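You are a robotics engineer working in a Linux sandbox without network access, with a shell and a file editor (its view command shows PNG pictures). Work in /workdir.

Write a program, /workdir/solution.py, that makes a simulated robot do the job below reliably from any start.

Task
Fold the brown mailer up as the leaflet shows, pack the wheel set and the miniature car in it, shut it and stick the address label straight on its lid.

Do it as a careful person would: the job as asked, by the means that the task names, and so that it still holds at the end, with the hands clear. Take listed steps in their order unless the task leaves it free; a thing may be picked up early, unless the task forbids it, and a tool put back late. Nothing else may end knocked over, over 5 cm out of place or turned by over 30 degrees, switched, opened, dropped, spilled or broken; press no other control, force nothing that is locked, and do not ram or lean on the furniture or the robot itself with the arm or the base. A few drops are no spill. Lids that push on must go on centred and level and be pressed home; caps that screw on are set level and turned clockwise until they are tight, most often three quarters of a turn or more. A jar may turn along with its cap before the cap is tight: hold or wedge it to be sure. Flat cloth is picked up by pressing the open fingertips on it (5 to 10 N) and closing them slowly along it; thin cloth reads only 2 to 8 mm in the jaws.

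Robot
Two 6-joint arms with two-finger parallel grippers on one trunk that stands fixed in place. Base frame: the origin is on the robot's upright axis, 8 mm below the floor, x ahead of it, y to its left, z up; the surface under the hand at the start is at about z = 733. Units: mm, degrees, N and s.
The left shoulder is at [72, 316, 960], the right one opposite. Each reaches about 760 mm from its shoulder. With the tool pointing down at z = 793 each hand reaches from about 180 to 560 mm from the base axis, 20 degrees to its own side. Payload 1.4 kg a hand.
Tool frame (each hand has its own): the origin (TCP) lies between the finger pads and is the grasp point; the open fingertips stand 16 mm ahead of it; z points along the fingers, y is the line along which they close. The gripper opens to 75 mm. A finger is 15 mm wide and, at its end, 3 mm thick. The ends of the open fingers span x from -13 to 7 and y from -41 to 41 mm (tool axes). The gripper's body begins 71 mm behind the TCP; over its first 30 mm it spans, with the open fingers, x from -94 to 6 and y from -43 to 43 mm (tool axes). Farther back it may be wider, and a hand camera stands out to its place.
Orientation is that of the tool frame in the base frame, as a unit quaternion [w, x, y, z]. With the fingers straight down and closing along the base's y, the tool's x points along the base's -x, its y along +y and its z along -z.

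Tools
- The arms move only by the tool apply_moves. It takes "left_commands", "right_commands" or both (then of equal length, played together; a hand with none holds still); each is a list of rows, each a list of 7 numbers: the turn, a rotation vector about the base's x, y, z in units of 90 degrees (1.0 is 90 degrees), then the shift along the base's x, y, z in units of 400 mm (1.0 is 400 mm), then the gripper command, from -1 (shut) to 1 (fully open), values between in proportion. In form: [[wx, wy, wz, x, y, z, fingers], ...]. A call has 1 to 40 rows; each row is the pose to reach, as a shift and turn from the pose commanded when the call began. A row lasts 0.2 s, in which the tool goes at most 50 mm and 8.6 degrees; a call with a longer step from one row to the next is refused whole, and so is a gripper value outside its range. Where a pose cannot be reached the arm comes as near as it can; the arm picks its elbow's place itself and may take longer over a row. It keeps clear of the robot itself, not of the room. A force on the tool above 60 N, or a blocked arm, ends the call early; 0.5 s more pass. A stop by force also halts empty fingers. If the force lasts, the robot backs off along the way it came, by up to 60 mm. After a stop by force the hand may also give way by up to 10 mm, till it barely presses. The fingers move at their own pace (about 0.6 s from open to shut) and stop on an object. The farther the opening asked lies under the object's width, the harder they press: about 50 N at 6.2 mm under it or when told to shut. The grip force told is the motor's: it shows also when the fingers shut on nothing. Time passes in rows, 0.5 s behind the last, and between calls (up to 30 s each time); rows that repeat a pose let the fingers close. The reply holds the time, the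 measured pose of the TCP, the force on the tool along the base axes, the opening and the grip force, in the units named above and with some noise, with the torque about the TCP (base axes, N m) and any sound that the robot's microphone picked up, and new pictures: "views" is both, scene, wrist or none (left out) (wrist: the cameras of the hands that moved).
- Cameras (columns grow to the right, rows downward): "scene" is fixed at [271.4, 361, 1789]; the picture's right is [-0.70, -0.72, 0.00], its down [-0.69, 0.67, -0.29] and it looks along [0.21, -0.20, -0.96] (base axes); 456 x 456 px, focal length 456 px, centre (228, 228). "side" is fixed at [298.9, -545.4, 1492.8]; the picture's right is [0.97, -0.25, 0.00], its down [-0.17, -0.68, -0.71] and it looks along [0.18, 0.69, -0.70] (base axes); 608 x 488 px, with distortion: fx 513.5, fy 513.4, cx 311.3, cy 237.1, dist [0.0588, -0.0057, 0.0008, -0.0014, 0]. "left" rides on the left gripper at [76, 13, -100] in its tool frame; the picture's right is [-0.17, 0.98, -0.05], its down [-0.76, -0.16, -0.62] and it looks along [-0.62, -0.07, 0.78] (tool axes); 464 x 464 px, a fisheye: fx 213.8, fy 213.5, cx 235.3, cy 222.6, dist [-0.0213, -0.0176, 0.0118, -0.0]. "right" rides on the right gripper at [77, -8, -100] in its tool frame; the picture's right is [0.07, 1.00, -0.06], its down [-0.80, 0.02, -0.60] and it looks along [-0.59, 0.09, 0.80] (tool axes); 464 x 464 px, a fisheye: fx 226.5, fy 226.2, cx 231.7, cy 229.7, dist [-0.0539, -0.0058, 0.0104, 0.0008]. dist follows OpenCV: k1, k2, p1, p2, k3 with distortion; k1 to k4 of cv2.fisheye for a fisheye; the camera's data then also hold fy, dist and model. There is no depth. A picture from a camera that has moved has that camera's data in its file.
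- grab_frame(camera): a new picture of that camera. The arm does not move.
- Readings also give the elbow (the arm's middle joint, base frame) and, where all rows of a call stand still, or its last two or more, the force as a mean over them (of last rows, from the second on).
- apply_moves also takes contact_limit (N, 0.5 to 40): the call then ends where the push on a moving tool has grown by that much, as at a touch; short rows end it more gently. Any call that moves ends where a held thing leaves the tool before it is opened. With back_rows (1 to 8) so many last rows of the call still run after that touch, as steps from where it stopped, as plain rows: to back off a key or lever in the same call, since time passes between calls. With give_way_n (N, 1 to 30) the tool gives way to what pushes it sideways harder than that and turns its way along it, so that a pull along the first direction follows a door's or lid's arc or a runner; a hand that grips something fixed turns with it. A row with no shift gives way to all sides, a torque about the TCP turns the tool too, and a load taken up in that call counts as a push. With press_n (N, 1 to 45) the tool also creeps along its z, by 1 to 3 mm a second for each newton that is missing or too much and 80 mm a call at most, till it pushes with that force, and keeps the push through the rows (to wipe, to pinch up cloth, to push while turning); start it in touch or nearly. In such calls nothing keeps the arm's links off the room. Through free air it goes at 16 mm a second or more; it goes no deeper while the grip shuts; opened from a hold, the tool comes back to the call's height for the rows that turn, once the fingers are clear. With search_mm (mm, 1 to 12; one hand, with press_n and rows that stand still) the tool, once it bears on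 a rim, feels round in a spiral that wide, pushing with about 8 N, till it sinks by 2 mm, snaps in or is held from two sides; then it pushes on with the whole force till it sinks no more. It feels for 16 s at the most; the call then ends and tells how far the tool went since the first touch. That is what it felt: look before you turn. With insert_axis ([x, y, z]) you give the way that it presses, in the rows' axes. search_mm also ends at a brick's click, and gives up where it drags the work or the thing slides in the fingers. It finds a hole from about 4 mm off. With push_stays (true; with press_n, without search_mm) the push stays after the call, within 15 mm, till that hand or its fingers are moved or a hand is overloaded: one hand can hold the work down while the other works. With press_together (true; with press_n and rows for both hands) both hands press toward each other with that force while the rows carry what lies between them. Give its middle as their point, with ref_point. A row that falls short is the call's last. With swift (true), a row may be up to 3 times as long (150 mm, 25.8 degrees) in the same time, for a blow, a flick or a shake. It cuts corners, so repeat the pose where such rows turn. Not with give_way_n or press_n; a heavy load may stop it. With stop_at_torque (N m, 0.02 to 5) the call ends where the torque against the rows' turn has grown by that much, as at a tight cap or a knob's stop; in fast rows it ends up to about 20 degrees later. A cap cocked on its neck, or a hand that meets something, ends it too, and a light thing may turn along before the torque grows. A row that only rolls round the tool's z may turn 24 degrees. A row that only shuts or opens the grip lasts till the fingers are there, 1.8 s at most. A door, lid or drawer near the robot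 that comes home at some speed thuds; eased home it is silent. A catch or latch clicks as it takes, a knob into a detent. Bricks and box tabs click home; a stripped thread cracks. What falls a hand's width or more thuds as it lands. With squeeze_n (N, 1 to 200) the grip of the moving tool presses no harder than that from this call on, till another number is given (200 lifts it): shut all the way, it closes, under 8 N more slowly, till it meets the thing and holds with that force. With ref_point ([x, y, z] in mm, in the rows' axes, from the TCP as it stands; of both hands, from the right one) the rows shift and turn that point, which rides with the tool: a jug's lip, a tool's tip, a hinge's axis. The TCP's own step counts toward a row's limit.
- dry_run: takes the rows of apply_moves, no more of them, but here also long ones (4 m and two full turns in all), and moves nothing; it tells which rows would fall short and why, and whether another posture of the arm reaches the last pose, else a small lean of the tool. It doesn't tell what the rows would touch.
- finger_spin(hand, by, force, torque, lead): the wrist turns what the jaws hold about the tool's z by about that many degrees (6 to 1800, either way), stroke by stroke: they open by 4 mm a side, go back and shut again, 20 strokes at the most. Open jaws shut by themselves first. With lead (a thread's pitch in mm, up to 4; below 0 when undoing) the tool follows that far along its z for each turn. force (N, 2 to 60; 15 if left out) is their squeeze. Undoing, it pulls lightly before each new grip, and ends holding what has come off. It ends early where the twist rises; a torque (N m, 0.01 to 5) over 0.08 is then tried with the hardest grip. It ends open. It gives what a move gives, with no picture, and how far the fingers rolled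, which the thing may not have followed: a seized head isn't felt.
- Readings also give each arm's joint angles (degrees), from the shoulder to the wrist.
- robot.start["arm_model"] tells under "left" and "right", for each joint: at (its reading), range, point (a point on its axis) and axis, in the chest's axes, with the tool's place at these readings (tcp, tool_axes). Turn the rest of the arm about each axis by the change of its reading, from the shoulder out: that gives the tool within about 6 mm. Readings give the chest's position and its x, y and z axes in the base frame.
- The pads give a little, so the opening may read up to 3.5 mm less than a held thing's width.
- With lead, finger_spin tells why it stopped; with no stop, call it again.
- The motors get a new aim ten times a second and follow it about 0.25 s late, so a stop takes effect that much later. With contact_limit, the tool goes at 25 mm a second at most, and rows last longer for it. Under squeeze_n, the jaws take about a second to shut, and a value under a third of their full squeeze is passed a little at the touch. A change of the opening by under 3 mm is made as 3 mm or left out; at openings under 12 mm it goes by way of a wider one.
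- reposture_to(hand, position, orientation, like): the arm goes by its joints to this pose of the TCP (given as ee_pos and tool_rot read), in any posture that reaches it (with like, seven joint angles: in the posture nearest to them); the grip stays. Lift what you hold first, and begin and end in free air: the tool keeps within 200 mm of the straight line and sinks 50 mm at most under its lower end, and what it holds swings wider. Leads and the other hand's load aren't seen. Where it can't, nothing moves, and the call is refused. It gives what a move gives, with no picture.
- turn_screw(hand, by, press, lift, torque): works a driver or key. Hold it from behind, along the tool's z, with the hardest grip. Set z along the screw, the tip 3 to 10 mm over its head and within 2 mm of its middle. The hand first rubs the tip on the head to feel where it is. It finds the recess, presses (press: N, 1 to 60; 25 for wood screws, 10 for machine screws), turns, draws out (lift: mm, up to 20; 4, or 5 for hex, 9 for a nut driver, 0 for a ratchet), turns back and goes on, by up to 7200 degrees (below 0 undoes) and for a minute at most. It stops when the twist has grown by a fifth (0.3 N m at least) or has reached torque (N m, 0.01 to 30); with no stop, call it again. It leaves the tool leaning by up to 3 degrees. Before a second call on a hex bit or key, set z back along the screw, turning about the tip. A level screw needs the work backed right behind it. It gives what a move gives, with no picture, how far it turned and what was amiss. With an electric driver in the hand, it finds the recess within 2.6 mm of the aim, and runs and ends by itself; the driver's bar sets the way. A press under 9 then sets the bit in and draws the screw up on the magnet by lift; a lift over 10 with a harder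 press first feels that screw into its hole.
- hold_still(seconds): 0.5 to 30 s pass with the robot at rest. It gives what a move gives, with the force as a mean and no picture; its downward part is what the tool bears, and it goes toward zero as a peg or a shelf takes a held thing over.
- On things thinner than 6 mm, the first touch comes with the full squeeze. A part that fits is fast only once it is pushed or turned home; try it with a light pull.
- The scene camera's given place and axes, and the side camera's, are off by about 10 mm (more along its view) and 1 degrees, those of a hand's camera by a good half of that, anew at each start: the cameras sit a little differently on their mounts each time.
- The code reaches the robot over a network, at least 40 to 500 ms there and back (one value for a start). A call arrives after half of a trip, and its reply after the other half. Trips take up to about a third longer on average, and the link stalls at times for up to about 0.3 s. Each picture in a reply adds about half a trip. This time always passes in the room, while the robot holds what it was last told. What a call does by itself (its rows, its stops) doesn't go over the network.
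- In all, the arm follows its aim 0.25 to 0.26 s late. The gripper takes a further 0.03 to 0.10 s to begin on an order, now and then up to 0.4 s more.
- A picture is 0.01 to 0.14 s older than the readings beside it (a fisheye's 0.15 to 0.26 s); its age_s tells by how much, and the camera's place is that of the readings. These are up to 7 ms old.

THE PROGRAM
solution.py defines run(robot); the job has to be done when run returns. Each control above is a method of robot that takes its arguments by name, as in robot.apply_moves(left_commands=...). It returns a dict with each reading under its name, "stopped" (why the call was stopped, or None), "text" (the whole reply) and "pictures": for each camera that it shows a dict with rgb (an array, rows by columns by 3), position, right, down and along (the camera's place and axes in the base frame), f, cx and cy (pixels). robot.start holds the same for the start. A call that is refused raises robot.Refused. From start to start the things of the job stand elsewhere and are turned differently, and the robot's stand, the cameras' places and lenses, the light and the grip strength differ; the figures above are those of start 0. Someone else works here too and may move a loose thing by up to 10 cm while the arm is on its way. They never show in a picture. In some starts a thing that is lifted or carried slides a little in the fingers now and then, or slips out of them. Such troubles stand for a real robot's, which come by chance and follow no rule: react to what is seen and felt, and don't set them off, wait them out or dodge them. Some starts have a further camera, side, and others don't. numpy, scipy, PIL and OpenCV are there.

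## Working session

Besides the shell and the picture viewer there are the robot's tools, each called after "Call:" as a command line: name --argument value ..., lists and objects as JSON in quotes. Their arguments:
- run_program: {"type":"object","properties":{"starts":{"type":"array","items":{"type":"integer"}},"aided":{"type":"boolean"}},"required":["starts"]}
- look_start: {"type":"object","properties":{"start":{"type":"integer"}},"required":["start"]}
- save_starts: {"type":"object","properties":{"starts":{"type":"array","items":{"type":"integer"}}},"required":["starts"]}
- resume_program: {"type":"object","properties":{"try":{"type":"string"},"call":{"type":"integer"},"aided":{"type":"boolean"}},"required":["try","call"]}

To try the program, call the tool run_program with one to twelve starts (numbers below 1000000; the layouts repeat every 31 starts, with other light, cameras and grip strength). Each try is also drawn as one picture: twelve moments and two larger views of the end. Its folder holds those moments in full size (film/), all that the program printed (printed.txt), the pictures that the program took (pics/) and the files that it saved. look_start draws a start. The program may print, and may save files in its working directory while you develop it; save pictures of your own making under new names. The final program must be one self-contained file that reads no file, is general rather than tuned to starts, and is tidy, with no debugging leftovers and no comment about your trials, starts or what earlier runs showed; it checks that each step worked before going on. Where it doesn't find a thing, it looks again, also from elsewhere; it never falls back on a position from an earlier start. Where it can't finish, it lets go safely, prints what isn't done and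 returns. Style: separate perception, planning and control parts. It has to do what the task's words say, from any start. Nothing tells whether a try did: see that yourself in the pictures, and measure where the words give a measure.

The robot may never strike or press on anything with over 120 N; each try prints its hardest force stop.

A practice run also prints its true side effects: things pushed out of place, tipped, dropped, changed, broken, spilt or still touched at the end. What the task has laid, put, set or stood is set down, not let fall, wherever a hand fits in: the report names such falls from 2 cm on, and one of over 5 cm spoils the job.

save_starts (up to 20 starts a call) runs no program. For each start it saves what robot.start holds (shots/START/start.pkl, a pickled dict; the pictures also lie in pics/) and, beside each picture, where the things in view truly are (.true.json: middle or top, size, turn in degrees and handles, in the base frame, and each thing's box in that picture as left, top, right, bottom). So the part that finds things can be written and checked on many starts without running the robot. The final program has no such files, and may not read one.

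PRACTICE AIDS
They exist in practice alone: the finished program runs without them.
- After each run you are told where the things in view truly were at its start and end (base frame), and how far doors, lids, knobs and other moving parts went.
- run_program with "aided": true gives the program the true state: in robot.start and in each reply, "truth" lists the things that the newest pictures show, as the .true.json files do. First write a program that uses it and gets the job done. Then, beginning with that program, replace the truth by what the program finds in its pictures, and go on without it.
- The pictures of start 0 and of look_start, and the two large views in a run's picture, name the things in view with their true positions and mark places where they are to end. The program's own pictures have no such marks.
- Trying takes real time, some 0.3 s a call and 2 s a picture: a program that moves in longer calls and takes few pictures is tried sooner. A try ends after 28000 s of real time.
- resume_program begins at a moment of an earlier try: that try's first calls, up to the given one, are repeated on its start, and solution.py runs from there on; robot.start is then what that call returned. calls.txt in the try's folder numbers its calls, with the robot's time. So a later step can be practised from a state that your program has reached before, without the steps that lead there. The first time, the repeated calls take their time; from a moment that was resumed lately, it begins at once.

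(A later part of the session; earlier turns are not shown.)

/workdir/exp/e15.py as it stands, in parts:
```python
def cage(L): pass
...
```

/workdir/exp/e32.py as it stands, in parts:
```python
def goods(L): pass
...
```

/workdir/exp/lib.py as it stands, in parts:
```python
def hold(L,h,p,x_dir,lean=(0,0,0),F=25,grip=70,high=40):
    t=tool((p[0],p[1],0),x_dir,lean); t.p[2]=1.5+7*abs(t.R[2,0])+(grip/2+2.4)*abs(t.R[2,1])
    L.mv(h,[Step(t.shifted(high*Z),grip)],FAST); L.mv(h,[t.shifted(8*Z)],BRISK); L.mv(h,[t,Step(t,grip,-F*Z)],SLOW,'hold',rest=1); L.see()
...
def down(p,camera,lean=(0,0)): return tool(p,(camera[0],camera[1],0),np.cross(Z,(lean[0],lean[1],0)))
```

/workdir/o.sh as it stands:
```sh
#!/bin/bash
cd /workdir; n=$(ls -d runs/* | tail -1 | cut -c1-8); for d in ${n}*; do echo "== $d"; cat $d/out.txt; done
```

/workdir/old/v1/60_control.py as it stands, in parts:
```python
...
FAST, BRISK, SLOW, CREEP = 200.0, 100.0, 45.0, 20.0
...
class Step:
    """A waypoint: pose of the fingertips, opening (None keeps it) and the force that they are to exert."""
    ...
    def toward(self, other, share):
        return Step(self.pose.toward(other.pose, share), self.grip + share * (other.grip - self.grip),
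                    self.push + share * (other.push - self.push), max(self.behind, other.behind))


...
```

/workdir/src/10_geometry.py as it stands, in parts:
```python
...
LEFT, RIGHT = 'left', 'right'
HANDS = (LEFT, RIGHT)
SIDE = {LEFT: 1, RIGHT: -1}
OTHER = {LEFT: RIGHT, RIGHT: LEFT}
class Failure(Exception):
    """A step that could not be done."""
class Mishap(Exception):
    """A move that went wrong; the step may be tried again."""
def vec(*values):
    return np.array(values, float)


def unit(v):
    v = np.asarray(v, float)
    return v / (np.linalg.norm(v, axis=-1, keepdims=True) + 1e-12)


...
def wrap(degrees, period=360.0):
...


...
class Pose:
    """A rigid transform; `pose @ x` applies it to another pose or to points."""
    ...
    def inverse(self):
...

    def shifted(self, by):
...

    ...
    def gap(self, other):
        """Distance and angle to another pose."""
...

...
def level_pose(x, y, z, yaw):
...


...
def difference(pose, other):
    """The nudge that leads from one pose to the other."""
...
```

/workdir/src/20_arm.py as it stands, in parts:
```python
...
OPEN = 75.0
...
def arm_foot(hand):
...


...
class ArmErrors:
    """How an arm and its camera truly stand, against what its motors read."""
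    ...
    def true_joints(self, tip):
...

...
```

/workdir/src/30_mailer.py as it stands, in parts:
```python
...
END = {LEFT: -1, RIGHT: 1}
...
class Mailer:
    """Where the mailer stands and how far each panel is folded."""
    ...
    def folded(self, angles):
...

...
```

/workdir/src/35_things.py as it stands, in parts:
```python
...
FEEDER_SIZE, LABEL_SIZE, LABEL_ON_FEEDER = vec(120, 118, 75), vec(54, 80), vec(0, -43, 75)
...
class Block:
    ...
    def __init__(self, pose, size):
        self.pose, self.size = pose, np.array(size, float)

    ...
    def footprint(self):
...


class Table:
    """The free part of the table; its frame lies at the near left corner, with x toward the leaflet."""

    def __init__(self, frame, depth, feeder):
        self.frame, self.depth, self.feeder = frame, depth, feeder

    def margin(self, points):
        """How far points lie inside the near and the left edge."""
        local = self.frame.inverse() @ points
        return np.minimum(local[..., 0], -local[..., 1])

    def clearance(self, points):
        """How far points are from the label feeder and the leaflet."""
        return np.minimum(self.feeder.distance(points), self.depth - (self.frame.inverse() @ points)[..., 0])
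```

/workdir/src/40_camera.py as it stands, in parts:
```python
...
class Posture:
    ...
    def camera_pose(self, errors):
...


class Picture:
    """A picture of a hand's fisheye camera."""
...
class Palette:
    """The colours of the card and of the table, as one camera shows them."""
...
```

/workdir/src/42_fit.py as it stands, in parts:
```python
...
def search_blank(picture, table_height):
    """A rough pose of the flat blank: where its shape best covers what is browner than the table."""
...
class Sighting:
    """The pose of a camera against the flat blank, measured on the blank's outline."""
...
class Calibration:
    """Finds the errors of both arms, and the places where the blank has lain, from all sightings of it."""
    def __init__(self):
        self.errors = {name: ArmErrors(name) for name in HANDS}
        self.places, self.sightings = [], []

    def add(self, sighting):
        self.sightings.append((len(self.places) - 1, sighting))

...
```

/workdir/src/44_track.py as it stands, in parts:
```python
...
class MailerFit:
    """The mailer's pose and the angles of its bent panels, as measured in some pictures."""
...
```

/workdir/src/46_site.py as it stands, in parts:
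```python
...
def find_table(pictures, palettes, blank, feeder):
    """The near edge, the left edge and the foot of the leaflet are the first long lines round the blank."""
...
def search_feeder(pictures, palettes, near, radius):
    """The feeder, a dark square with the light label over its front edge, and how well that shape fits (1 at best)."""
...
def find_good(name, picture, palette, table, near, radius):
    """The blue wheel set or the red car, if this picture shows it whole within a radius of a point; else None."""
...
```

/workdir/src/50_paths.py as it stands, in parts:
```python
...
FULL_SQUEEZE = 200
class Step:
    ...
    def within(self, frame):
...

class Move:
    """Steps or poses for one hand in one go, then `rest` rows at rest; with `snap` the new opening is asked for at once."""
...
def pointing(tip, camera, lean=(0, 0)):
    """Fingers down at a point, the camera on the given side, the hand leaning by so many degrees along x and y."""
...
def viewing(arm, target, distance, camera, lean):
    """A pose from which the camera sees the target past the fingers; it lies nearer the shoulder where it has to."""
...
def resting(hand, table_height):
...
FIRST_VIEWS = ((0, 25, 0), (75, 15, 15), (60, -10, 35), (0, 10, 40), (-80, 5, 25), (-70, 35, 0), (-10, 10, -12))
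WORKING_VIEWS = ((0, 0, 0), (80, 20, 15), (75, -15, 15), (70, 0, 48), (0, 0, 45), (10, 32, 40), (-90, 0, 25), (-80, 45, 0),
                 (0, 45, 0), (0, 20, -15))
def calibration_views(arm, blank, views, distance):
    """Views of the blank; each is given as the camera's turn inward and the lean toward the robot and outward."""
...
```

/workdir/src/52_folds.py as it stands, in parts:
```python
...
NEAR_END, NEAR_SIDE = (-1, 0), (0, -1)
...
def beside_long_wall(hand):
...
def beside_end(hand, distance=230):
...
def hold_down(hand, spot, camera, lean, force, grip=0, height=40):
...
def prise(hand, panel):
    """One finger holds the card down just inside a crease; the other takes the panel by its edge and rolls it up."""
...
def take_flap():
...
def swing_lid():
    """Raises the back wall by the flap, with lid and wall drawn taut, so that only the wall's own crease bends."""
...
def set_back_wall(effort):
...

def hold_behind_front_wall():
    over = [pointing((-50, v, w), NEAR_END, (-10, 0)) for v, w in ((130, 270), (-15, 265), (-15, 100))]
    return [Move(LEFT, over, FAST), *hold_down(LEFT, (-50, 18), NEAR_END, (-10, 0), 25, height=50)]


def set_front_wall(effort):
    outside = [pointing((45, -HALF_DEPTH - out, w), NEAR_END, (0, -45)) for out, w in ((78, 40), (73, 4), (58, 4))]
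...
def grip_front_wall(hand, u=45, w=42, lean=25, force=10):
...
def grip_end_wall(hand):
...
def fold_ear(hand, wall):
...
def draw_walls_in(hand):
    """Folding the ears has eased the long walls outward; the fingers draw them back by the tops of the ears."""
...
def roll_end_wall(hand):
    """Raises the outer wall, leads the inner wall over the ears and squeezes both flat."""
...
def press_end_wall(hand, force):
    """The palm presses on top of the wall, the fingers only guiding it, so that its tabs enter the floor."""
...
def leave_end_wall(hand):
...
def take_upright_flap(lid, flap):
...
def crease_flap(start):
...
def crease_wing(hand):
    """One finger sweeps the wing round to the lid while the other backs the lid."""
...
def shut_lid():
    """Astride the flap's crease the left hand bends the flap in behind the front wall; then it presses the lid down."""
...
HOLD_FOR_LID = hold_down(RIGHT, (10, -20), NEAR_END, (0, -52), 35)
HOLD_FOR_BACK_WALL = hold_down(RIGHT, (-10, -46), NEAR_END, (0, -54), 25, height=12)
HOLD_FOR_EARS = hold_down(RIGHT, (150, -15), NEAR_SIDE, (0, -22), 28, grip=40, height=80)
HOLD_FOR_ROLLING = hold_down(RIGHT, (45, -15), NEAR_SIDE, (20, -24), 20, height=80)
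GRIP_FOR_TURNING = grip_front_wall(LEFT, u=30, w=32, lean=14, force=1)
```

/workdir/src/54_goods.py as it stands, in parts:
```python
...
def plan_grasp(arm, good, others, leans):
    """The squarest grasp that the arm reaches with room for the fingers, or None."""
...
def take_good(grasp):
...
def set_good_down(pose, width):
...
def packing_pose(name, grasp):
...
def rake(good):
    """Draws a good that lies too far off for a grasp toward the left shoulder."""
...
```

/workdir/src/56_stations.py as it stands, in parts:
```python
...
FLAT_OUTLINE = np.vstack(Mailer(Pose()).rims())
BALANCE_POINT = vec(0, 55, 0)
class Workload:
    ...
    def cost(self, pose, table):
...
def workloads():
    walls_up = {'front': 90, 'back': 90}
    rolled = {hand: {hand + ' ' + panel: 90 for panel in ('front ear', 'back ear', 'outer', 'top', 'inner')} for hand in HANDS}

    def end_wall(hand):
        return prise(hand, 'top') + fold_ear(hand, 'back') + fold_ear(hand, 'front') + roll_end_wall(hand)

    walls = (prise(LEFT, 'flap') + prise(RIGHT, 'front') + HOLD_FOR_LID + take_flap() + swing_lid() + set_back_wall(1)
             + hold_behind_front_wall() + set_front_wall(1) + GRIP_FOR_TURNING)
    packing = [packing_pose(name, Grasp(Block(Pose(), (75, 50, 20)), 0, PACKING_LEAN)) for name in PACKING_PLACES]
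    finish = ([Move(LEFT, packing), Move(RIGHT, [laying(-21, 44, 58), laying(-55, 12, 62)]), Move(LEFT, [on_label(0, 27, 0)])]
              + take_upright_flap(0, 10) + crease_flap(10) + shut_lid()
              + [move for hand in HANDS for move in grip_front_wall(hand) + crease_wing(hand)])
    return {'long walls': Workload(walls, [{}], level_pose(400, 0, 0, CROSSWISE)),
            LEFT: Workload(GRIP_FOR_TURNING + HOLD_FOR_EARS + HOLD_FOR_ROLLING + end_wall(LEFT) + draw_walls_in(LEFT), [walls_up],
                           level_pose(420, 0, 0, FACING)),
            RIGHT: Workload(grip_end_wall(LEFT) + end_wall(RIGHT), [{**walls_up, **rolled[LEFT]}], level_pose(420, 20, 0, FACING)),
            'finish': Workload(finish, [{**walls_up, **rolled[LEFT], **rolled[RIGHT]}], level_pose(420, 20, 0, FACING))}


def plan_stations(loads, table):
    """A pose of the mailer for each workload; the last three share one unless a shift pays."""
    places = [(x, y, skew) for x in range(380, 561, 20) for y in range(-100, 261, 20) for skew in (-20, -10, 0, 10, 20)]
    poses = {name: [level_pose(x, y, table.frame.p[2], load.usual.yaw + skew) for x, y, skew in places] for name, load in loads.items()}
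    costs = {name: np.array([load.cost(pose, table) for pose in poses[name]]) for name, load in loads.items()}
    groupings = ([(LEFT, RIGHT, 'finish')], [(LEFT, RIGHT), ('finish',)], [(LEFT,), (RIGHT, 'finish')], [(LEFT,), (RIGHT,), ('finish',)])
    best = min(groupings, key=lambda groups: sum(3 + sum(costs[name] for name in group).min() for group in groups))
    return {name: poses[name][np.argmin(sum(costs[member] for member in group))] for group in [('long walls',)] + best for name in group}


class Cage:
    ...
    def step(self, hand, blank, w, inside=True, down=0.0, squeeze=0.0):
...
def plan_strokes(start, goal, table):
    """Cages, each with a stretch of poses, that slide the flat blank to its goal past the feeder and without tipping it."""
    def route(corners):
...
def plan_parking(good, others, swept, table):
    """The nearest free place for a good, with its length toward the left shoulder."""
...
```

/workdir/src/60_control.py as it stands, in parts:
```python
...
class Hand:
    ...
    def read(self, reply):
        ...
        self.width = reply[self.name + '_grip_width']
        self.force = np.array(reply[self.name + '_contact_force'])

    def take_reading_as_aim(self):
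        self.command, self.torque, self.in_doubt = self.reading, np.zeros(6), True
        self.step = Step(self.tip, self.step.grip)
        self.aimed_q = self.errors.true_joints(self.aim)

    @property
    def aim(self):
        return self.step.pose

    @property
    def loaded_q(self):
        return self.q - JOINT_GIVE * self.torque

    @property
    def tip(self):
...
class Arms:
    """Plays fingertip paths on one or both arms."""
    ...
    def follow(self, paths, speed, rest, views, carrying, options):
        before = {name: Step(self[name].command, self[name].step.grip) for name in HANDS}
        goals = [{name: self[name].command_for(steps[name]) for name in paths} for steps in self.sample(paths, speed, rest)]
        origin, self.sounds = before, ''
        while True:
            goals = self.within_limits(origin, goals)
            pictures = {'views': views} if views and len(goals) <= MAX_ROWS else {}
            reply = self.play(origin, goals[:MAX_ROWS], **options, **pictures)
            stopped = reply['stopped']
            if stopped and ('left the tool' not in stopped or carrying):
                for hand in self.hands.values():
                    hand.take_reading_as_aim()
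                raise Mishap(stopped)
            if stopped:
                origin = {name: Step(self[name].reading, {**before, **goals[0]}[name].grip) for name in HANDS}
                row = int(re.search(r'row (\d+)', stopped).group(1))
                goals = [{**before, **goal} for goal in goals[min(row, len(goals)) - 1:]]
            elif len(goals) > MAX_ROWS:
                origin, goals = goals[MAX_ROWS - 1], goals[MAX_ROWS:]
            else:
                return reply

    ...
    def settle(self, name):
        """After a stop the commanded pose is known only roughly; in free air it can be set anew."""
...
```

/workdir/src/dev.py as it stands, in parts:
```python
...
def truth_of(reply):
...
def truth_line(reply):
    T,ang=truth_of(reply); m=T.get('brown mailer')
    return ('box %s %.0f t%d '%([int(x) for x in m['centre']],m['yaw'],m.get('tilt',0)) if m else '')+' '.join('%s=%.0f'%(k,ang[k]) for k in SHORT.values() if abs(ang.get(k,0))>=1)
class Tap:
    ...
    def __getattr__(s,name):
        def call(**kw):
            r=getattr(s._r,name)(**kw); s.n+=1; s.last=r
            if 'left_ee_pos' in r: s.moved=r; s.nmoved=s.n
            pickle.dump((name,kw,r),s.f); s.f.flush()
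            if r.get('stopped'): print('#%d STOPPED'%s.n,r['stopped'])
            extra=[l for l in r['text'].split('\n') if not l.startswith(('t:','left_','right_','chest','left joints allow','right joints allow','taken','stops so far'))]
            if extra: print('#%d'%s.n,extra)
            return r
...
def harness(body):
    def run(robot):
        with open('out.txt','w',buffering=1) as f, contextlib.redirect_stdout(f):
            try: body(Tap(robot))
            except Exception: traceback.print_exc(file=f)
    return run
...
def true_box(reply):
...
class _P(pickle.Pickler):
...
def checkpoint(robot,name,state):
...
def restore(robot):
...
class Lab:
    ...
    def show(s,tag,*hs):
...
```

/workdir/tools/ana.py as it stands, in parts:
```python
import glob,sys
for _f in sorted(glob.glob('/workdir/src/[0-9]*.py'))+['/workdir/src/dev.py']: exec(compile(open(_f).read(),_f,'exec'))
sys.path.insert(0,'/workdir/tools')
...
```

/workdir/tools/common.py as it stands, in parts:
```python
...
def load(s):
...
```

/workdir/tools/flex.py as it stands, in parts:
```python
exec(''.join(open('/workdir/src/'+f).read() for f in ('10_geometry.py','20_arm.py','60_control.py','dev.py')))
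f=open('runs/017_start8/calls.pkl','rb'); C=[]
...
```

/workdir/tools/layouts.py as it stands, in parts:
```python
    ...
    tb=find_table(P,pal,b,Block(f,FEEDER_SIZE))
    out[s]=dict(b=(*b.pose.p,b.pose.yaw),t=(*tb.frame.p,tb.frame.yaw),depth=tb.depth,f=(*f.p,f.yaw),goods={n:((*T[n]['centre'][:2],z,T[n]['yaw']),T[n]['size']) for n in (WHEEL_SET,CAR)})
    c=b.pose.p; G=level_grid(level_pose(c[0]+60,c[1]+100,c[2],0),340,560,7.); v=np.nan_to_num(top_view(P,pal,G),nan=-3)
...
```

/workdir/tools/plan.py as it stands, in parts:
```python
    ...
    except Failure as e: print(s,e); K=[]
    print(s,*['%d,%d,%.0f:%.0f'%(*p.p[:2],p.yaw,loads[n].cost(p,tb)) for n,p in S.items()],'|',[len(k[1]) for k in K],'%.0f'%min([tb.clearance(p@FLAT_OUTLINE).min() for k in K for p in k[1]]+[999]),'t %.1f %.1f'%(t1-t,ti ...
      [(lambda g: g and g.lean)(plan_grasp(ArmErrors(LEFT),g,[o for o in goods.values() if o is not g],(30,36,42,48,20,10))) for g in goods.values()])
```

```bash
cd /workdir && cat > src/70_job.py <<'E'


# =====================================================================================================
# The job: looking and moving
# =====================================================================================================

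USUAL_TABLE_HEIGHT = 727.0


class Worker:
    """Knows the arms and what has been seen so far; looks at things and plays moves."""

    def __init__(self, robot):
        self.robot, self.arms = robot, Arms(robot)
        self.calibration, self.palettes = Calibration(), {}
        self.mailer, self.table, self.goods = None, None, {}
        self.hold = None

    @property
    def table_height(self):
        return self.mailer.pose.p[2] if self.mailer else USUAL_TABLE_HEIGHT

    def play(self, moves, frame=None):
        for move in moves:
            self.arms.move({move.hand: [step.within(frame or self.mailer.pose) for step in move.steps]}, **move.options)

    def retire(self, *hands):
        self.arms.move({hand: [Step(resting(hand, self.table_height), 0)] for hand in hands}, FAST)

    def let_go(self, hand, height=95, grip=None):
        """Eases off, opens to the given width and rises to that height over the table."""
        pose = self.arms[hand].aim
        self.arms.move({hand: [pose, Step(pose, grip)]}, SLOW, rest=2 if grip else 0, squeeze_n=FULL_SQUEEZE)
        self.arms.move({hand: [pose.shifted(max(self.table_height + height - pose.p[2], 0) * Z)]}, BRISK)

    def take_hold(self, moves):
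        """Holds the mailer in this way, unless it is held so already."""
        if self.hold is not moves:
            self.release_hold()
            self.play(moves)
            self.hold = moves

    def release_hold(self, height=95):
        if self.hold:
            pinching = any('squeeze_n' in move.options for move in self.hold)
            hand, self.hold = self.hold[0].hand, None
            self.let_go(hand, height, 36 if pinching else None)

    @staticmethod
    def tries(complaint, count=3):
        yield from range(count)
        raise Failure(complaint)

    @contextmanager
    def guarded(self):
        """After a mishap both hands come clear, so that the step can be looked at and tried again."""
        try:
            yield
        except Mishap as mishap:
            print('Backing off:', mishap)
            self.come_clear()

    def come_clear(self):
        self.hold = None
        for hand in HANDS:
            try:
                self.let_go(hand, 130, min(OPEN, self.arms[hand].width + 25))
                self.arms.settle(hand)
            except Mishap as mishap:
                print('The', hand, 'hand could not rise:', mishap)
        self.retire(*HANDS)

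    def look(self, views):
        """Takes the hands to these poses and gives their pictures."""
        if any(self.arms[hand].in_doubt for hand in views):
            self.arms.move({hand: [pose] for hand, pose in views.items()}, FAST)
            for hand in views:
                self.arms.settle(hand)
        reply = self.arms.move({hand: [Step(pose, 0)] for hand, pose in views.items()}, FAST, rest=2, views='wrist')
        return [self.picture(hand, reply) for hand in views]

    def picture(self, hand, reply=None):
        if not reply or hand not in reply['pictures']:
            reply = self.robot.grab_frame(camera=hand)
        return Picture(reply['pictures'][hand], self.arms[hand])

    def look_down_at(self, hand, target, distance, lean=15):
        homeward = unit((arm_foot(hand) - target)[:2])
        return self.look({hand: viewing(self.arms[hand].errors, target, distance, homeward, -lean * homeward)})[0]

    def inspect(self, hands, target, expected=None, spread=25):
        """Measures the mailer anew; the panels in `expected` have been bent to about these angles."""
        expected = expected or {}
        ranges = {name: (min(int(self.mailer.angles.get(name, 0)), angle - spread), angle + spread) for name, angle in expected.items()}
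        for attempt in self.tries('the mailer could not be made out'):
            pictures = self.look({hand: viewing(self.arms[hand].errors, self.mailer.pose @ target, 210 + 35 * attempt, -X,
                                                (-12 - 8 * attempt, (28 - 4 * attempt) * SIDE[hand])) for hand in hands})
            fit = self.fit(pictures, self.mailer.folded(expected), ranges)
            if fit.good:
                self.mailer = fit.mailer
                return self.mailer.angles

    def fit(self, pictures, expected, ranges):
        return MailerFit(pictures, self.palettes, expected, ranges)

    def sight_blank(self, picture):
        """A sighting of the flat blank, near where it is thought to be or else anywhere; None if it doesn't show."""
        for search in (False, True) if picture.hand in self.palettes else (True,):
            blank = search_blank(picture, self.table_height) if search else self.mailer
            palette = self.palettes.get(picture.hand) or Palette(picture, blank)
            sighting = Sighting(picture, palette, blank)
            if sighting.good:
                self.palettes[picture.hand], self.mailer = palette, blank
                return sighting
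        return None

    def find_blank(self):
        for hand, x, y in ((RIGHT, 440, 20), (LEFT, 460, 180), (RIGHT, 420, -160), (LEFT, 560, 60)):
            self.retire(OTHER[hand])
            if self.sight_blank(self.look_down_at(hand, vec(x, y, self.table_height), 300)):
                return
        raise Failure('the flat mailer was not found')

    def calibrate(self, views, distance):
        """Looks at the flat blank from many sides; this tells the errors of the arms and where it lies."""
        for _ in self.tries('the pictures of the flat mailer do not agree'):
            pictures, sightings = [], []
            for hand in (RIGHT, LEFT):
                self.retire(OTHER[hand])
                for view in calibration_views(self.arms[hand].errors, self.mailer, views, distance):
                    pictures += self.look({hand: view})
                    sightings.append(self.sight_blank(pictures[-1]))
            shift = self.calibration.add(self.mailer.pose, [sighting for sighting in sightings if sighting])
            if shift:
                break
            self.find_blank()
        self.mailer = Mailer(self.calibration.places[-1])
        for hand in HANDS:
            self.arms[hand].recalibrate(self.calibration.errors[hand])
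        for picture in pictures:
            picture.pose = picture.posture.camera_pose(self.calibration.errors[picture.hand])
        for thing in [self.table, self.table.feeder, *self.goods.values()] if self.table else ():
            thing.pose = shift @ thing.pose
        return pictures

    def locate_feeder(self, near):
        for attempt in self.tries('the label feeder was not found', 4):
            spot = near + ((0, 0, 0), (0, 0, 0), (80, -120, 0), (-60, -150, 0))[attempt]
            picture = self.look_down_at(RIGHT, spot + FEEDER_SIZE[2] * Z, 200 if attempt else 170)
            feeder, score = search_feeder([picture], self.palettes, spot, 260)
            print('feeder score %.2f' % score)
            if score > 0.45:
                return feeder

    def locate_good(self, name):
        """Looks closely at where a good was last seen, and round the left of the table if it isn't there."""
        spots = [self.table.pose @ spot for spot in ((130, -150, 0), (360, -150, 0), (130, -400, 0), (360, -400, 0), (200, -600, 0))]
        spots = ([self.goods[name].pose.p] if name in self.goods else []) + spots
        for _ in self.tries('the %s was not found' % name, len(spots)):
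            spot = spots.pop(0)
            height = 280 if np.linalg.norm(spot - self.mailer.pose.p) < 240 and self.mailer.angles else 170
            good = find_good(name, self.look_down_at(LEFT, spot, height), self.palettes[LEFT], self.table, spot, 250)
            if good:
                self.goods[name] = good
                if np.linalg.norm(good.pose.p - spot) < 60:
                    return good
                spots.insert(0, good.pose.p)


# =====================================================================================================
# The job: its steps
# =====================================================================================================

class Job(Worker):
    def __init__(self, robot):
        super().__init__(robot)
        self.loads, self.stations = workloads(), {}

    def survey(self):
        self.find_blank()
        pictures = self.calibrate(FIRST_VIEWS, 250)
        pictures.append(self.look_down_at(LEFT, self.mailer.pose.p + (40, 300, 0), 260))
        feeder = self.locate_feeder(search_feeder(pictures, self.palettes, self.mailer.pose.p + (60, -350, 0), 320)[0].pose.p)
        self.table = find_table(pictures, self.palettes, self.mailer, feeder)
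        self.stations = plan_stations(self.loads, self.table)
        for name in PACKING_PLACES:
            for picture in pictures[::-1]:
                good = find_good(name, picture, self.palettes[picture.hand], self.table, self.table.pose @ (230, -250, 0), 330)
                if good:
                    self.goods[name] = good
                    break
            else:
                self.locate_good(name)

    def others(self, name):
        return [good for other, good in self.goods.items() if other != name]

    def pick_up(self, name, leans):
        """Takes a good in the left hand and lifts it a little."""
        for _ in self.tries('the %s could not be picked up' % name, 5):
            good = self.locate_good(name)
            grasp = plan_grasp(self.arms[LEFT].errors, good, self.others(name), leans)
            with self.guarded():
                if not grasp:
                    self.play(rake(good), Pose())
                    continue
                self.play(take_good(grasp), Pose())
                if self.arms[LEFT].width > 0.5 * good.size[1]:
                    self.arms.move({LEFT: [grasp.pose.shifted(15 * Z)]}, SLOW, carrying=True)
                    return grasp
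                self.let_go(LEFT, grip=grasp.opening)

    def carry(self, path, goal):
        """Carries the held good along a path and sets it down."""
        self.arms.move({LEFT: path}, BRISK, carrying=True)
        if self.arms[LEFT].width < 10:
            raise Mishap('the hand is empty')
        self.play(set_good_down(goal, self.arms[LEFT].width), Pose())

    def clear_the_way(self, route):
        """Sets aside the goods that lie where the mailer or a hand will pass."""
        points = np.vstack([pose @ FLAT_OUTLINE for pose in route]
                           + [self.stations[name] @ load.hull[load.hull[:, 2] < 35] for name, load in self.loads.items()])
        swept = cKDTree(points[:, :2])
        for _ in self.tries('the goods could not be set aside', 6):
            blocking = [name for name, good in self.goods.items() if swept.query(good.footprint()[:, :2])[0].min() < 14]
            if not blocking:
                return
            name = min(blocking, key=lambda name: np.linalg.norm(self.goods[name].pose.p - arm_foot(LEFT)))
            self.retire(RIGHT)
            grasp = self.pick_up(name, (30, 36, 20, 42, 10, 48))
            place = plan_parking(self.goods[name], self.others(name), swept, self.table)
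            with self.guarded():
                self.carry([pose.shifted(28 * Z) for pose in (grasp.pose, place @ grasp.hold)], place @ grasp.hold)
                self.goods[name].pose = place
            self.locate_good(name)

    def slide_blank(self):
        goal = self.stations['long walls']
        for _ in self.tries('the flat mailer could not be slid into place', 7):
            goal.p[2] = self.table_height
            if np.all(np.less(self.mailer.pose.gap(goal), (15, 5))):
                break
            strokes = plan_strokes(self.mailer.pose, goal, self.table)
            self.clear_the_way([pose for _, route in strokes for pose in route])
            with self.guarded():
                self.stroke(*strokes[0])
            self.calibrate(FIRST_VIEWS[::3], 230)
        self.clear_the_way([self.mailer.pose])
        self.calibrate(WORKING_VIEWS, 210)

    def stroke(self, cage, route):
        def both(speed, *stops, rest=0):
            self.arms.move({hand: [cage.step(hand, *stop) for stop in stops] for hand in HANDS}, speed, rest)

        self.inspect(HANDS, BALANCE_POINT)
        first, last = self.mailer.pose, route[-1]
        if np.any(np.greater(first.gap(route[0]), (25, 8))):
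            return
        both(FAST, (first, 100, False), (first, 30, False))
        both(SLOW, (first, 0, False), (first, -1.5, False, 3), rest=2)
        both(CREEP, (first, -1.5, True, 1.5, 1.5), rest=1)
        both(SLOW, *[(pose, -1.5, True, 1.5, 1.5) for pose in route[1:]], rest=1)
        both(SLOW, (last, 0, False), (last, 20, False))
        both(FAST, (last, 120, False))
        self.mailer = Mailer(last)

    def prise_up(self, hand, panel, name, target, hold=None):
        for _ in self.tries('the %s could not be bent up' % name):
            with self.guarded():
                if hold:
                    self.take_hold(hold)
                self.inspect([hand], target)
                self.play(prise(hand, panel))
            if self.inspect([hand], target, {name: 16}, spread=16)[name] > 8:
                return

    def prise_edges(self):
        for hand, panel, target in ((LEFT, 'flap', (0, 150, 0)), (RIGHT, 'front', (0, -40, 0))):
            self.retire(OTHER[hand])
            self.prise_up(hand, panel, panel, target)

    def fold_back_wall(self):
        self.play([beside_long_wall(LEFT)])
        for attempt in self.tries('the back wall does not stay up', 4):
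            with self.guarded():
                if self.mailer.angles.get('back', 0) < 55:
                    self.take_hold(HOLD_FOR_LID)
                    self.inspect([LEFT], (0, 150, 0))
                    self.play(take_flap() + swing_lid())
                    self.release_hold(12)
                self.take_hold(HOLD_FOR_BACK_WALL)
                self.play(set_back_wall(1 + 0.3 * attempt))
                self.release_hold()
            angle = self.inspect(HANDS, (0, 50, 40), {'back': 88, 'lid': 0, 'left back ear': -25, 'right back ear': -25})['back']
            self.play([beside_long_wall(LEFT)])
            if angle > 85 - attempt:
                return

    def fold_front_wall(self):
        self.play([beside_long_wall(RIGHT)])
        for attempt in self.tries('the front wall does not stay up', 4):
            with self.guarded():
                self.take_hold(HOLD_FOR_FRONT_WALL)
                self.play(set_front_wall(1 + 0.3 * attempt))
            if self.inspect([RIGHT], (0, -110, 20), {'front': 88, 'left front ear': -25, 'right front ear': -25})['front'] > 85 - attempt:
                return

    def bring_to(self, station):
        """Slides the box by its front wall."""
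        goal = self.stations[station]
        goal.p[2] = self.table_height
        for _ in self.tries('the mailer could not be moved into place'):
            if np.all(np.less(self.mailer.pose.gap(goal), (20, 6))):
                return
            with self.guarded():
                self.release_hold()
                self.retire(RIGHT)
                self.take_hold(GRIP_FOR_TURNING)
                held = GRIP_FOR_TURNING[-1].steps[-1]
                self.arms.move({LEFT: [held.within(self.mailer.pose.toward(goal, k / 8)) for k in range(1, 9)]}, BRISK, rest=1)
                self.mailer.pose = goal
                self.release_hold()
            self.inspect(HANDS, (0, 0, 30))

    def fold_ears(self, hand, hold):
        target = (60 * END[hand], 0, 20)
        self.prise_up(hand, 'top', hand + ' top', (100 * END[hand], 0, 10), hold)
        for _ in self.tries('the %s ears do not stay in' % hand):
            loose = [wall for wall in ('back', 'front') if self.mailer.angles['%s %s ear' % (hand, wall)] < 60]
            if not loose:
                return
            with self.guarded():
                self.take_hold(hold)
                for wall in loose:
                    self.play(fold_ear(hand, wall))
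            self.inspect([hand], target, {'%s %s ear' % (hand, wall): 95 for wall in loose}, spread=10)

    def fold_left_ears(self):
        self.bring_to(LEFT)
        self.play([beside_end(LEFT)])
        self.fold_ears(LEFT, HOLD_FOR_EARS)

    def roll_left_wall(self):
        with self.guarded():
            self.take_hold(HOLD_FOR_EARS)
            self.play(draw_walls_in(LEFT) + [beside_end(LEFT)])
        self.lock_end_wall(LEFT, HOLD_FOR_ROLLING)

    def fold_right_ears(self):
        self.bring_to(RIGHT)
        self.release_hold()
        self.play([beside_end(RIGHT)])
        self.fold_ears(RIGHT, HOLD_BY_LEFT_WALL)

    def roll_right_wall(self):
        self.lock_end_wall(RIGHT, HOLD_BY_LEFT_WALL)

    def lock_end_wall(self, hand, hold):
        for _ in self.tries('the %s end wall does not lock' % hand, 1):
            with self.guarded():
                self.take_hold(hold)
                self.inspect([hand], (100 * END[hand], 0, 10))
                self.play(roll_end_wall(hand))
                for force in (38, 44, 50):
                    self.arms.sounds = ''
                    self.play(press_end_wall(hand, force))
                    if 'click' in self.arms.sounds:
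                        break
                self.play(leave_end_wall(hand))
            if self.inspect([hand], (70 * END[hand], 0, 20), {hand + ' ' + panel: 90 for panel in ('outer', 'top', 'inner')}, 8)[hand + ' outer'] > 80:
                return

    def pack(self):
        self.bring_to('finish')
        self.release_hold()
        self.retire(RIGHT)
        for name, u in PACKING_PLACES.items():
            for _ in self.tries('the %s could not be packed' % name, 4):
                self.inspect([LEFT], (-20, 0, 20))
                grasp = self.pick_up(name, (30, 36, 42, 48))
                inside = packing_pose(name, grasp)
                path = [Pose(point, inside.R) for point in ((-200, -10, 40), (-150, -15, 88), (u, -15, 88), inside.p + 45 * Z)]
                with self.guarded():
                    self.carry([grasp.pose.shifted(30 * Z)] + [self.mailer.pose @ pose for pose in path], self.mailer.pose @ inside)
                    del self.goods[name]
                    break

    def crease_lid(self):
        angles = self.inspect(HANDS, (0, 0, 60))
        self.play([beside_end(LEFT)])
        self.take_hold(HOLD_BY_FRONT_WALL[RIGHT])
        lid = angles['back'] + angles['lid'] - 90
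        self.play(take_upright_flap(lid, angles['flap']) + crease_flap(lid + angles['flap']) + crease_wing(LEFT))
        self.release_hold()
        self.inspect(HANDS, (0, 0, 60), {'flap': 75, 'lid': 0, 'left wing': 92})
        self.play([beside_end(RIGHT)])
        self.take_hold(HOLD_BY_FRONT_WALL[LEFT])
        self.play(crease_wing(RIGHT))
        self.release_hold()
        self.inspect(HANDS, (0, 0, 60), {'right wing': 92})

    def shut(self):
        self.retire(RIGHT)
        self.play(shut_lid())
        self.let_go(LEFT, 150)
        self.inspect(HANDS, (0, 0, 40), {'lid': 90, 'flap': 90})

    STEPS = (survey, slide_blank, prise_edges, fold_back_wall, fold_front_wall, fold_left_ears, roll_left_wall, fold_right_ears,
             roll_right_wall, pack, crease_lid, shut)
E
python3 - <<'E'
import re
def sub(f,*pairs):
    s=open('/workdir/src/'+f).read()
    for a,b in pairs:
        assert a in s,(f,a); s=s.replace(a,b)
    open('/workdir/src/'+f,'w').write(s)
for f in ('35_things.py','46_site.py','56_stations.py'):
    s=open('/workdir/src/'+f).read(); s=s.replace('table.frame','table.pose').replace('self.frame','self.pose').replace('self, frame, depth, feeder','self, pose, depth, feeder').replace('= frame, depth, feeder','= pose, depth, feeder').replace('its frame lies','its origin lies'); open('/workdir/src/'+f,'w').write(s)
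sub('52_folds.py',('''def hold_behind_front_wall():
    over = [pointing((-50, v, w), NEAR_END, (-10, 0)) for v, w in ((130, 270), (-15, 265), (-15, 100))]
    return [Move(LEFT, over, FAST), *hold_down(LEFT, (-50, 18), NEAR_END, (-10, 0), 25, height=50)]


''',''),('HOLD_FOR_EARS =','''HOLD_FOR_FRONT_WALL = [Move(LEFT, [pointing((-50, v, w), NEAR_END, (-10, 0)) for v, w in ((130, 270), (-15, 265), (-15, 100))], FAST),
                       *hold_down(LEFT, (-50, 18), NEAR_END, (-10, 0), 25, height=50)]
HOLD_FOR_EARS ='''),('GRIP_FOR_TURNING =','''HOLD_BY_LEFT_WALL = grip_end_wall(LEFT)
HOLD_BY_FRONT_WALL = {hand: grip_front_wall(hand) for hand in HANDS}
GRIP_FOR_TURNING ='''))
sub('56_stations.py',('hold_behind_front_wall()','HOLD_FOR_FRONT_WALL'),('grip_end_wall(LEFT)','HOLD_BY_LEFT_WALL'),('grip_front_wall(hand)','HOLD_BY_FRONT_WALL[hand]'))
sub('60_control.py',("origin, self.sounds = before, ''","origin = before"),('''    @property
    def aim(self):''','''    def recalibrate(self, errors):
        self.errors = errors
        self.step = Step(self.tip, self.step.grip)
        self.aimed_q = self.errors.true_joints(self.aim)

    @property
    def aim(self):'''),('''        self.step = Step(self.tip, self.step.grip)
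        self.aimed_q = self.errors.true_joints(self.aim)

    def recalibrate''','''        self.recalibrate(self.errors)

    def recalibrate'''))
s=open('/workdir/src/42_fit.py').read()
a=s.index('    def add(self, sighting):')
s=s[:a]+'''    def add(self, place, sightings):
        """Takes in sightings of the blank at a new place; gives how that shifts what was seen before, or None if they clash."""
        places, size = self.places + [place], len(ArmErrors.TYPICAL)
        every = self.sightings + [(len(self.places), sighting) for sighting in sightings]

        def unpack(values):
            errors = {name: ArmErrors(name, values[k * size:(k + 1) * size]) for k, name in enumerate(HANDS)}
            return errors, [level_pose(x, y, values[2 * size], yaw) for x, y, yaw in values[2 * size + 1:].reshape(-1, 3)]

        def misfit(values):
            errors, poses = unpack(values)
            misses = np.array([seen.weight @ difference(poses[index] @ seen.camera, seen.posture.camera_pose(errors[seen.hand]))
                               for index, seen in every])
            misses /= (1 + np.sum(misses ** 2, axis=1, keepdims=True) / 25) ** 0.25
            return np.r_[misses.ravel(), np.concatenate([(errors[name].values - ArmErrors.TYPICAL) / ArmErrors.SPREAD for name in HANDS])]

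        if min(sum(seen.hand == name for seen in sightings) for name in HANDS) < 2:
            return None
        start = np.r_[self.errors[LEFT].values, self.errors[RIGHT].values, place.p[2], np.ravel([(*p.p[:2], p.yaw) for p in places])]
        result = least_squares(misfit, start, x_scale='jac', ftol=1e-3, max_nfev=12)
        print('calibration', len(sightings), '%.0f' % result.cost)
        if result.cost - self.cost > 40 + 6 * len(sightings):
            return None
        (self.errors, self.places), self.sightings, self.cost = unpack(result.x), every, result.cost
        return self.places[0] @ places[0].inverse()
'''
s=s.replace("self.places, self.sightings = [], []","self.places, self.sightings, self.cost = [], [], 0.0")
open('/workdir/src/42_fit.py','w').write(s)
E
sed -i 's/tb.frame/tb.pose/g' tools/*.py
cat > exp/g.py <<'E'

LONG={'B':'back','F':'front','lid':'lid','flap':'flap'}
for _n,_s in (('left','l'),('right','r')): LONG.update({_s+'be':_n+' back ear',_s+'fe':_n+' front ear',_s+'O':_n+' outer',_s+'T':_n+' top',_s+'I':_n+' inner',_s+'W':_n+' wing'})
USE_TRUTH=True
class DevJob(Job):
    def __init__(s,robot):
        super().__init__(robot); s.ang={}; s.W=Pose(); s.tb=None; s.nfit=0; s.note()
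    def note(s):
        T,a=truth_of(s.robot.moved); s.ang.update(a)
        if 'brown mailer' in T: s.tb=true_box(s.robot.moved); s.tilt=T['brown mailer'].get('tilt',0)
    def play(s,moves,frame=None):
        for m in moves:
            before=dict(s.ang); b=s.tb; super().play([m],frame); s.note(); H=s.arms[m.hand]; R=(frame or s.mailer.pose).R.T
            ch=' '.join('%s=%.0f'%(k,v) for k,v in s.ang.items() if abs(v-before.get(k,0))>=2); e=R@(H.tip.p-H.aim.p)
            if b and (s.tb.gap(b)[0]>3 or s.tb.gap(b)[1]>2 or s.tilt>2): ch+=' moved%s t%d'%(difference(b,s.tb)[[0,1,5]].round().astype(int),s.tilt)
            if ch or np.abs(e).max()>5: print('   #%d %s%s e%s F%s w%.0f'%(s.robot.n,m.hand[0],m.steps[-1].pose.p.round().astype(int),e.round().astype(int),(-R@H.force).round().astype(int),H.width),ch)
    def calibrate(s,v,d):
        P=super().calibrate(v,d); s.note()
        if s.tb: s.W=s.mailer.pose@s.tb.inverse(); print('blank',s.mailer.pose.p,'%.0f'%s.mailer.pose.yaw,'off',(s.mailer.pose.p-s.tb.p),'%.1f'%s.W.yaw)
        if not s.table: s.dump('survey',P,s.mailer)
        return P
    def dump(s,name,P,*more):
        Q=[copy(p) for p in P]
        for p in Q: p.rgb=p.rgb.astype(np.uint8); p.tint=p.light=p.clear=None
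        with open(name+'.pkl','wb') as f: _P(f).dump((Q,s.palettes,*more))
    def fit(s,P,expected,ranges):
        s.note(); f=super().fit(P,expected,ranges); true=s.tb and Mailer(s.W@s.tb,{LONG[k]:v for k,v in s.ang.items() if abs(v)>=1 or LONG[k] in expected.angles})
        if true: true.pose.p[2]=s.table_height
        s.dump('fit_%03d'%s.robot.n,P,expected,ranges,true)
        if not true: print(' #%d fit %d/%d'%(s.robot.n,f.hits,f.shown),f.mailer.pose.p[:2],'%.0f'%f.mailer.pose.yaw,*['%s=%.0f'%(k,f.mailer.angles[n]) for k,n in LONG.items() if n in ranges]); return f
        d=difference(true.pose,f.mailer.pose)[[0,1,5]]; off={k:f.mailer.angles.get(n,0) for k,n in LONG.items() if n in ranges or abs(f.mailer.angles.get(n,0)-s.ang.get(k,0))>8}
        print(' #%d fit %d/%d'%(s.robot.n,f.hits,f.shown),d,*['%s=%.0f(%.0f)'%(k,v,s.ang.get(k,0)) for k,v in off.items()])
        if USE_TRUTH: f.mailer=Mailer(f.mailer.pose if np.abs(d).max()<3 or not expected.angles else true.pose,true.angles); f.good=True
        return f
    def locate_good(s,name):
        g=super().locate_good(name); t=truth_of(s.robot.moved)[0].get(name)
        print(' #%d'%s.robot.n,name[:5],g.pose.p[:2].round(),'%.0f'%g.pose.yaw,g.size[:2].round(),*(('err',(g.pose.p-s.W@t['centre'])[:2],'%.0f'%wrap(g.pose.yaw-t['yaw'],180)) if t else ()))
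        return g
    def survey(s):
        super().survey(); t=s.table; print('table',t.pose.p,'%.0f'%t.pose.yaw,t.depth,'feeder',t.feeder.pose.p[:2],'%.0f'%t.feeder.pose.yaw,'stations',*['%d,%d,%.0f:%.0f'%(*p.p[:2],p.yaw,s.loads[n].cost(p,t)) for n,p in s.stations.items()])
LAST=None
HOLDS=lambda: {**{k:v for k,v in globals().items() if k.startswith(('HOLD_','GRIP_')) and isinstance(v,list)},**HOLD_BY_FRONT_WALL}
@harness
def run(robot):
    name,J=restore(robot); J=J or DevJob(robot); names=[f.__name__ for f in Job.STEPS]
    if name: J.hold=HOLDS().get(J.hold_name); J.loads=workloads()
    for n in names[names.index(name)+1 if name else 0:]:
        getattr(J,n)(); J.hold_name=next((k for k,v in HOLDS().items() if v is J.hold),None); checkpoint(robot,n,J)
        if n==LAST: break
E
python3 - <<'E'
s=open('/workdir/src/dev.py').read()
s=s.replace("if r.get('stopped'): print('#%d STOPPED'%s.n,r['stopped'])\n            ","").replace("if extra: print('#%d'%s.n,extra)","if extra: print('#%d'%s.n,'; '.join(extra)[:110])").replace("traceback.print_exc(file=f)","traceback.print_exc(limit=-3,file=f)")
open('/workdir/src/dev.py','w').write(s)
E
./mk.sh exp/g.py
```

```text
(no output)
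```

Call:
run_program --starts '[4]' --aided true

```text
start 4: the program ran to its end; ended at 205 s after 122 calls; force stops 0; side effects: none; picture: runs/061_start4/film.png
truly, at the start (base frame, mm): brown mailer middle [443.0, -83.0, 720.0], turned 84.0 degrees; wheel set middle [380.0, 141.0, 727.0], turned -25.0 degrees; brown mailer inside top [439.0, -83.0, 722.0], turned 84.0 degrees; miniature car middle [541.0, 326.0, 728.0], turned 157.0 degrees; address label middle [382.0, -356.0, 794.0], turned -125.0 degrees; brown mailer left lid wing middle [264.0, -165.0, 720.0], turned to 0.0 degrees (shut 90.0, open 0.0); brown mailer left back ear middle [348.0, -182.0, 720.0], turned to 0.0 degrees (shut 90.0, open 0.0); brown mailer lid middle [275.0, -65.0, 720.0], turned to -0.0 degrees (shut 90.0, open 0.0); brown mailer back wall middle [358.0, -74.0, 720.0], turned to -0.0 degrees (shut 90.0, open 0.0); brown mailer right lid wing middle [286.0, 35.0, 720.0], turned to 0.0 degrees (shut 90.0, open 0.0); brown mailer left outer wall middle [430.0, -203.0, 720.0], turned to -0.0 degrees (shut 90.0, open 0.0); brown mailer tuck flap middle [196.0, -56.0, 720.0], turned to -0.0 degrees (shut 90.0, open 0.0); brown mailer left wall top middle [426.0, -237.0, 720.0], turned to 0.0 degrees (shut 90.0, open 0.0); brown mailer left inner wall middle [422.0, -271.0, 720.0], turned to 0.0 degrees (shut 90.0, open 0.0); brown mailer right back ear middle [372.0, 34.0, 720.0], turned to 0.0 degrees (shut 90.0, open 0.0); label feeder middle [417.0, -381.0, 756.0], turned -125.0 degrees
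truly, at the end (base frame, mm): brown mailer middle [443.0, -83.0, 720.0], turned 84.0 degrees; wheel set middle [322.0, 311.0, 727.0], turned 7.0 degrees; brown mailer inside top [439.0, -83.0, 722.0], turned 84.0 degrees; miniature car middle [541.0, 326.0, 728.0], turned 157.0 degrees; address label middle [382.0, -356.0, 794.0], turned -125.0 degrees; label feeder middle [417.0, -381.0, 756.0], turned -125.0 degrees; lemon jelly jar middle [280.0, -738.0, 751.0], turned -107.0 degrees; grape jelly jar middle [421.0, -659.0, 751.0], turned -60.0 degrees; cherry jelly jar middle [336.0, -785.0, 751.0], turned -94.0 degrees; brown mailer left inner wall middle [422.0, -271.0, 720.0], turned to 0.0 degrees (shut 90.0, open 0.0); peach jelly jar middle [557.0, -603.0, 751.0], turned -62.0 degrees; brown mailer left wall top middle [426.0, -237.0, 720.0], turned to 0.0 degrees (shut 90.0, open 0.0); mint jelly jar middle [426.0, -787.0, 751.0], turned -43.0 degrees; crate cover middle [60.0, 833.0, 797.0], its own corners [[-199.0, 532.0, 799.0], [300.0, 532.0, 798.0], [319.0, 1132.0, 798.0], [-181.0, 1132.0, 798.0]], 100% lying open; brown mailer left back ear middle [348.0, -182.0, 720.0], turned to 0.0 degrees (shut 90.0, open 0.0); brown mailer left lid wing middle [264.0, -165.0, 720.0], turned to 0.0 degrees (shut 90.0, open 0.0)
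truly, parts that move: brown mailer left lid wing turns from 90 (shut) to 0 (open) degrees: 0 at the start, 0 to 0 on the way, 0 at the end; brown mailer left back ear turns from 90 (shut) to 0 (open) degrees: 0 at the start, 0 to 0 on the way, 0 at the end; brown mailer lid turns from 90 (shut) to 0 (open) degrees: -0 at the start, -0 to -0 on the way, -0 at the end; brown mailer back wall turns from 90 (shut) to 0 (open) degrees: -0 at the start, -0 to -0 on the way, -0 at the end; brown mailer right lid wing turns from 90 (shut) to 0 (open) degrees: 0 at the start, 0 to 0 on the way, 0 at the end; brown mailer left outer wall turns from 90 (shut) to 0 (open) degrees: -0 at the start, -0 to -0 on the way, -0 at the end; brown mailer tuck flap turns from 90 (shut) to 0 (open) degrees: -0 at the start, -0 to -0 on the way, -0 at the end; brown mailer left wall top turns from 90 (shut) to 0 (open) degrees: 0 at the start, 0 to 0 on the way, 0 at the end
```

```bash
cd /workdir && ./o.sh
```

```text
== runs/061_start4
calibration 14 15
blank [435.1 -82.2 721.4] 84 off [-7.7  1.2  1. ] 0.0
feeder score 0.75
table [227.1 449.8 721.4] 0 456.0 feeder [ 407.1 -380.2] -126 stations 380,0,0:0 420,40,-90:0 420,40,-90:0 420,40,-90:9
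== checkpoint survey call 20 t=55
 #22 wheel [371. 144.] 156 [68. 45.] err [-1.6  1.7] 1
#27 left hand out of reach, approached as far as the arm can: row 11 (row 11: the arm would meet the robot's body;
Backing off: a hand could not reach its place
 #36 wheel [312. 305.] 5 [67. 44.] err [-2.5 -1.4] -1
 #38 wheel [312. 305.] 6 [67. 44.] err [-2.5 -1.3] -0
#40 left hand out of reach, approached as far as the arm can: row 1 (row 1: the arm would meet the robot's body; s
Backing off: a hand could not reach its place
 #48 wheel [312. 307.] 6 [67. 44.] err [-2.5  0.6] -0
#50 left hand out of reach, approached as far as the arm can: row 2 (row 2: the arm would meet the robot's body; s
Backing off: a hand could not reach its place
 #58 wheel [313. 306.] 5 [67. 44.] err [-1.   0.2] -1
#63 left hand out of reach, approached as far as the arm can: row 2 (row 2: the arm would meet the robot's body; s
Backing off: a hand could not reach its place
 #71 wheel [311. 313.] 7 [67. 44.] err [-3.4  0.8] 0
 #73 wheel [312. 313.] 7 [67. 44.] err [-2.5  0.7] 0
#75 left hand out of reach, approached as far as the arm can: row 2 (row 2: the arm would meet the robot's body; s
Backing off: a hand could not reach its place
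 #83 wheel [312. 313.] 7 [67. 44.] err [-2.6  0.7] 0
#85 left hand out of reach, approached as far as the arm can: row 2 (row 2: the arm would meet the robot's body; s
Backing off: a hand could not reach its place
 #93 wheel [311. 314.] 7 [67. 44.] err [-3.   1.9] 0
#95 left hand out of reach, approached as far as the arm can: row 1 (row 1: the arm would meet the robot's body; s
Backing off: a hand could not reach its place
 #103 wheel [311. 313.] 7 [67. 44.] err [-2.8  1.3] 0
#105 left hand out of reach, approached as far as the arm can: row 1 (row 1: the arm would meet the robot's body; s
Backing off: a hand could not reach its place
 #113 wheel [311. 313.] 8 [67. 45.] err [-3.   0.5] 1
#115 left hand out of reach, approached as far as the arm can: row 1 (row 1: the arm would meet the robot's body; s
Backing off: a hand could not reach its place
Traceback (most recent call last):
  File "solution.py", line 1685, in clear_the_way
    grasp = self.pick_up(name, (30, 36, 20, 42, 10, 48))
  File "solution.py", line 1654, in pick_up
    for _ in self.tries('the %s could not be picked up' % name, 5):
             ~~~~~~~~~~^^^^^^^^^^^^^^^^^^^^^^^^^^^^^^^^^^^^^^^^^^^
  File "solution.py", line 1506, in tries
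    raise Failure(complaint)
<run_path>.Failure: the wheel set could not be picked up
```

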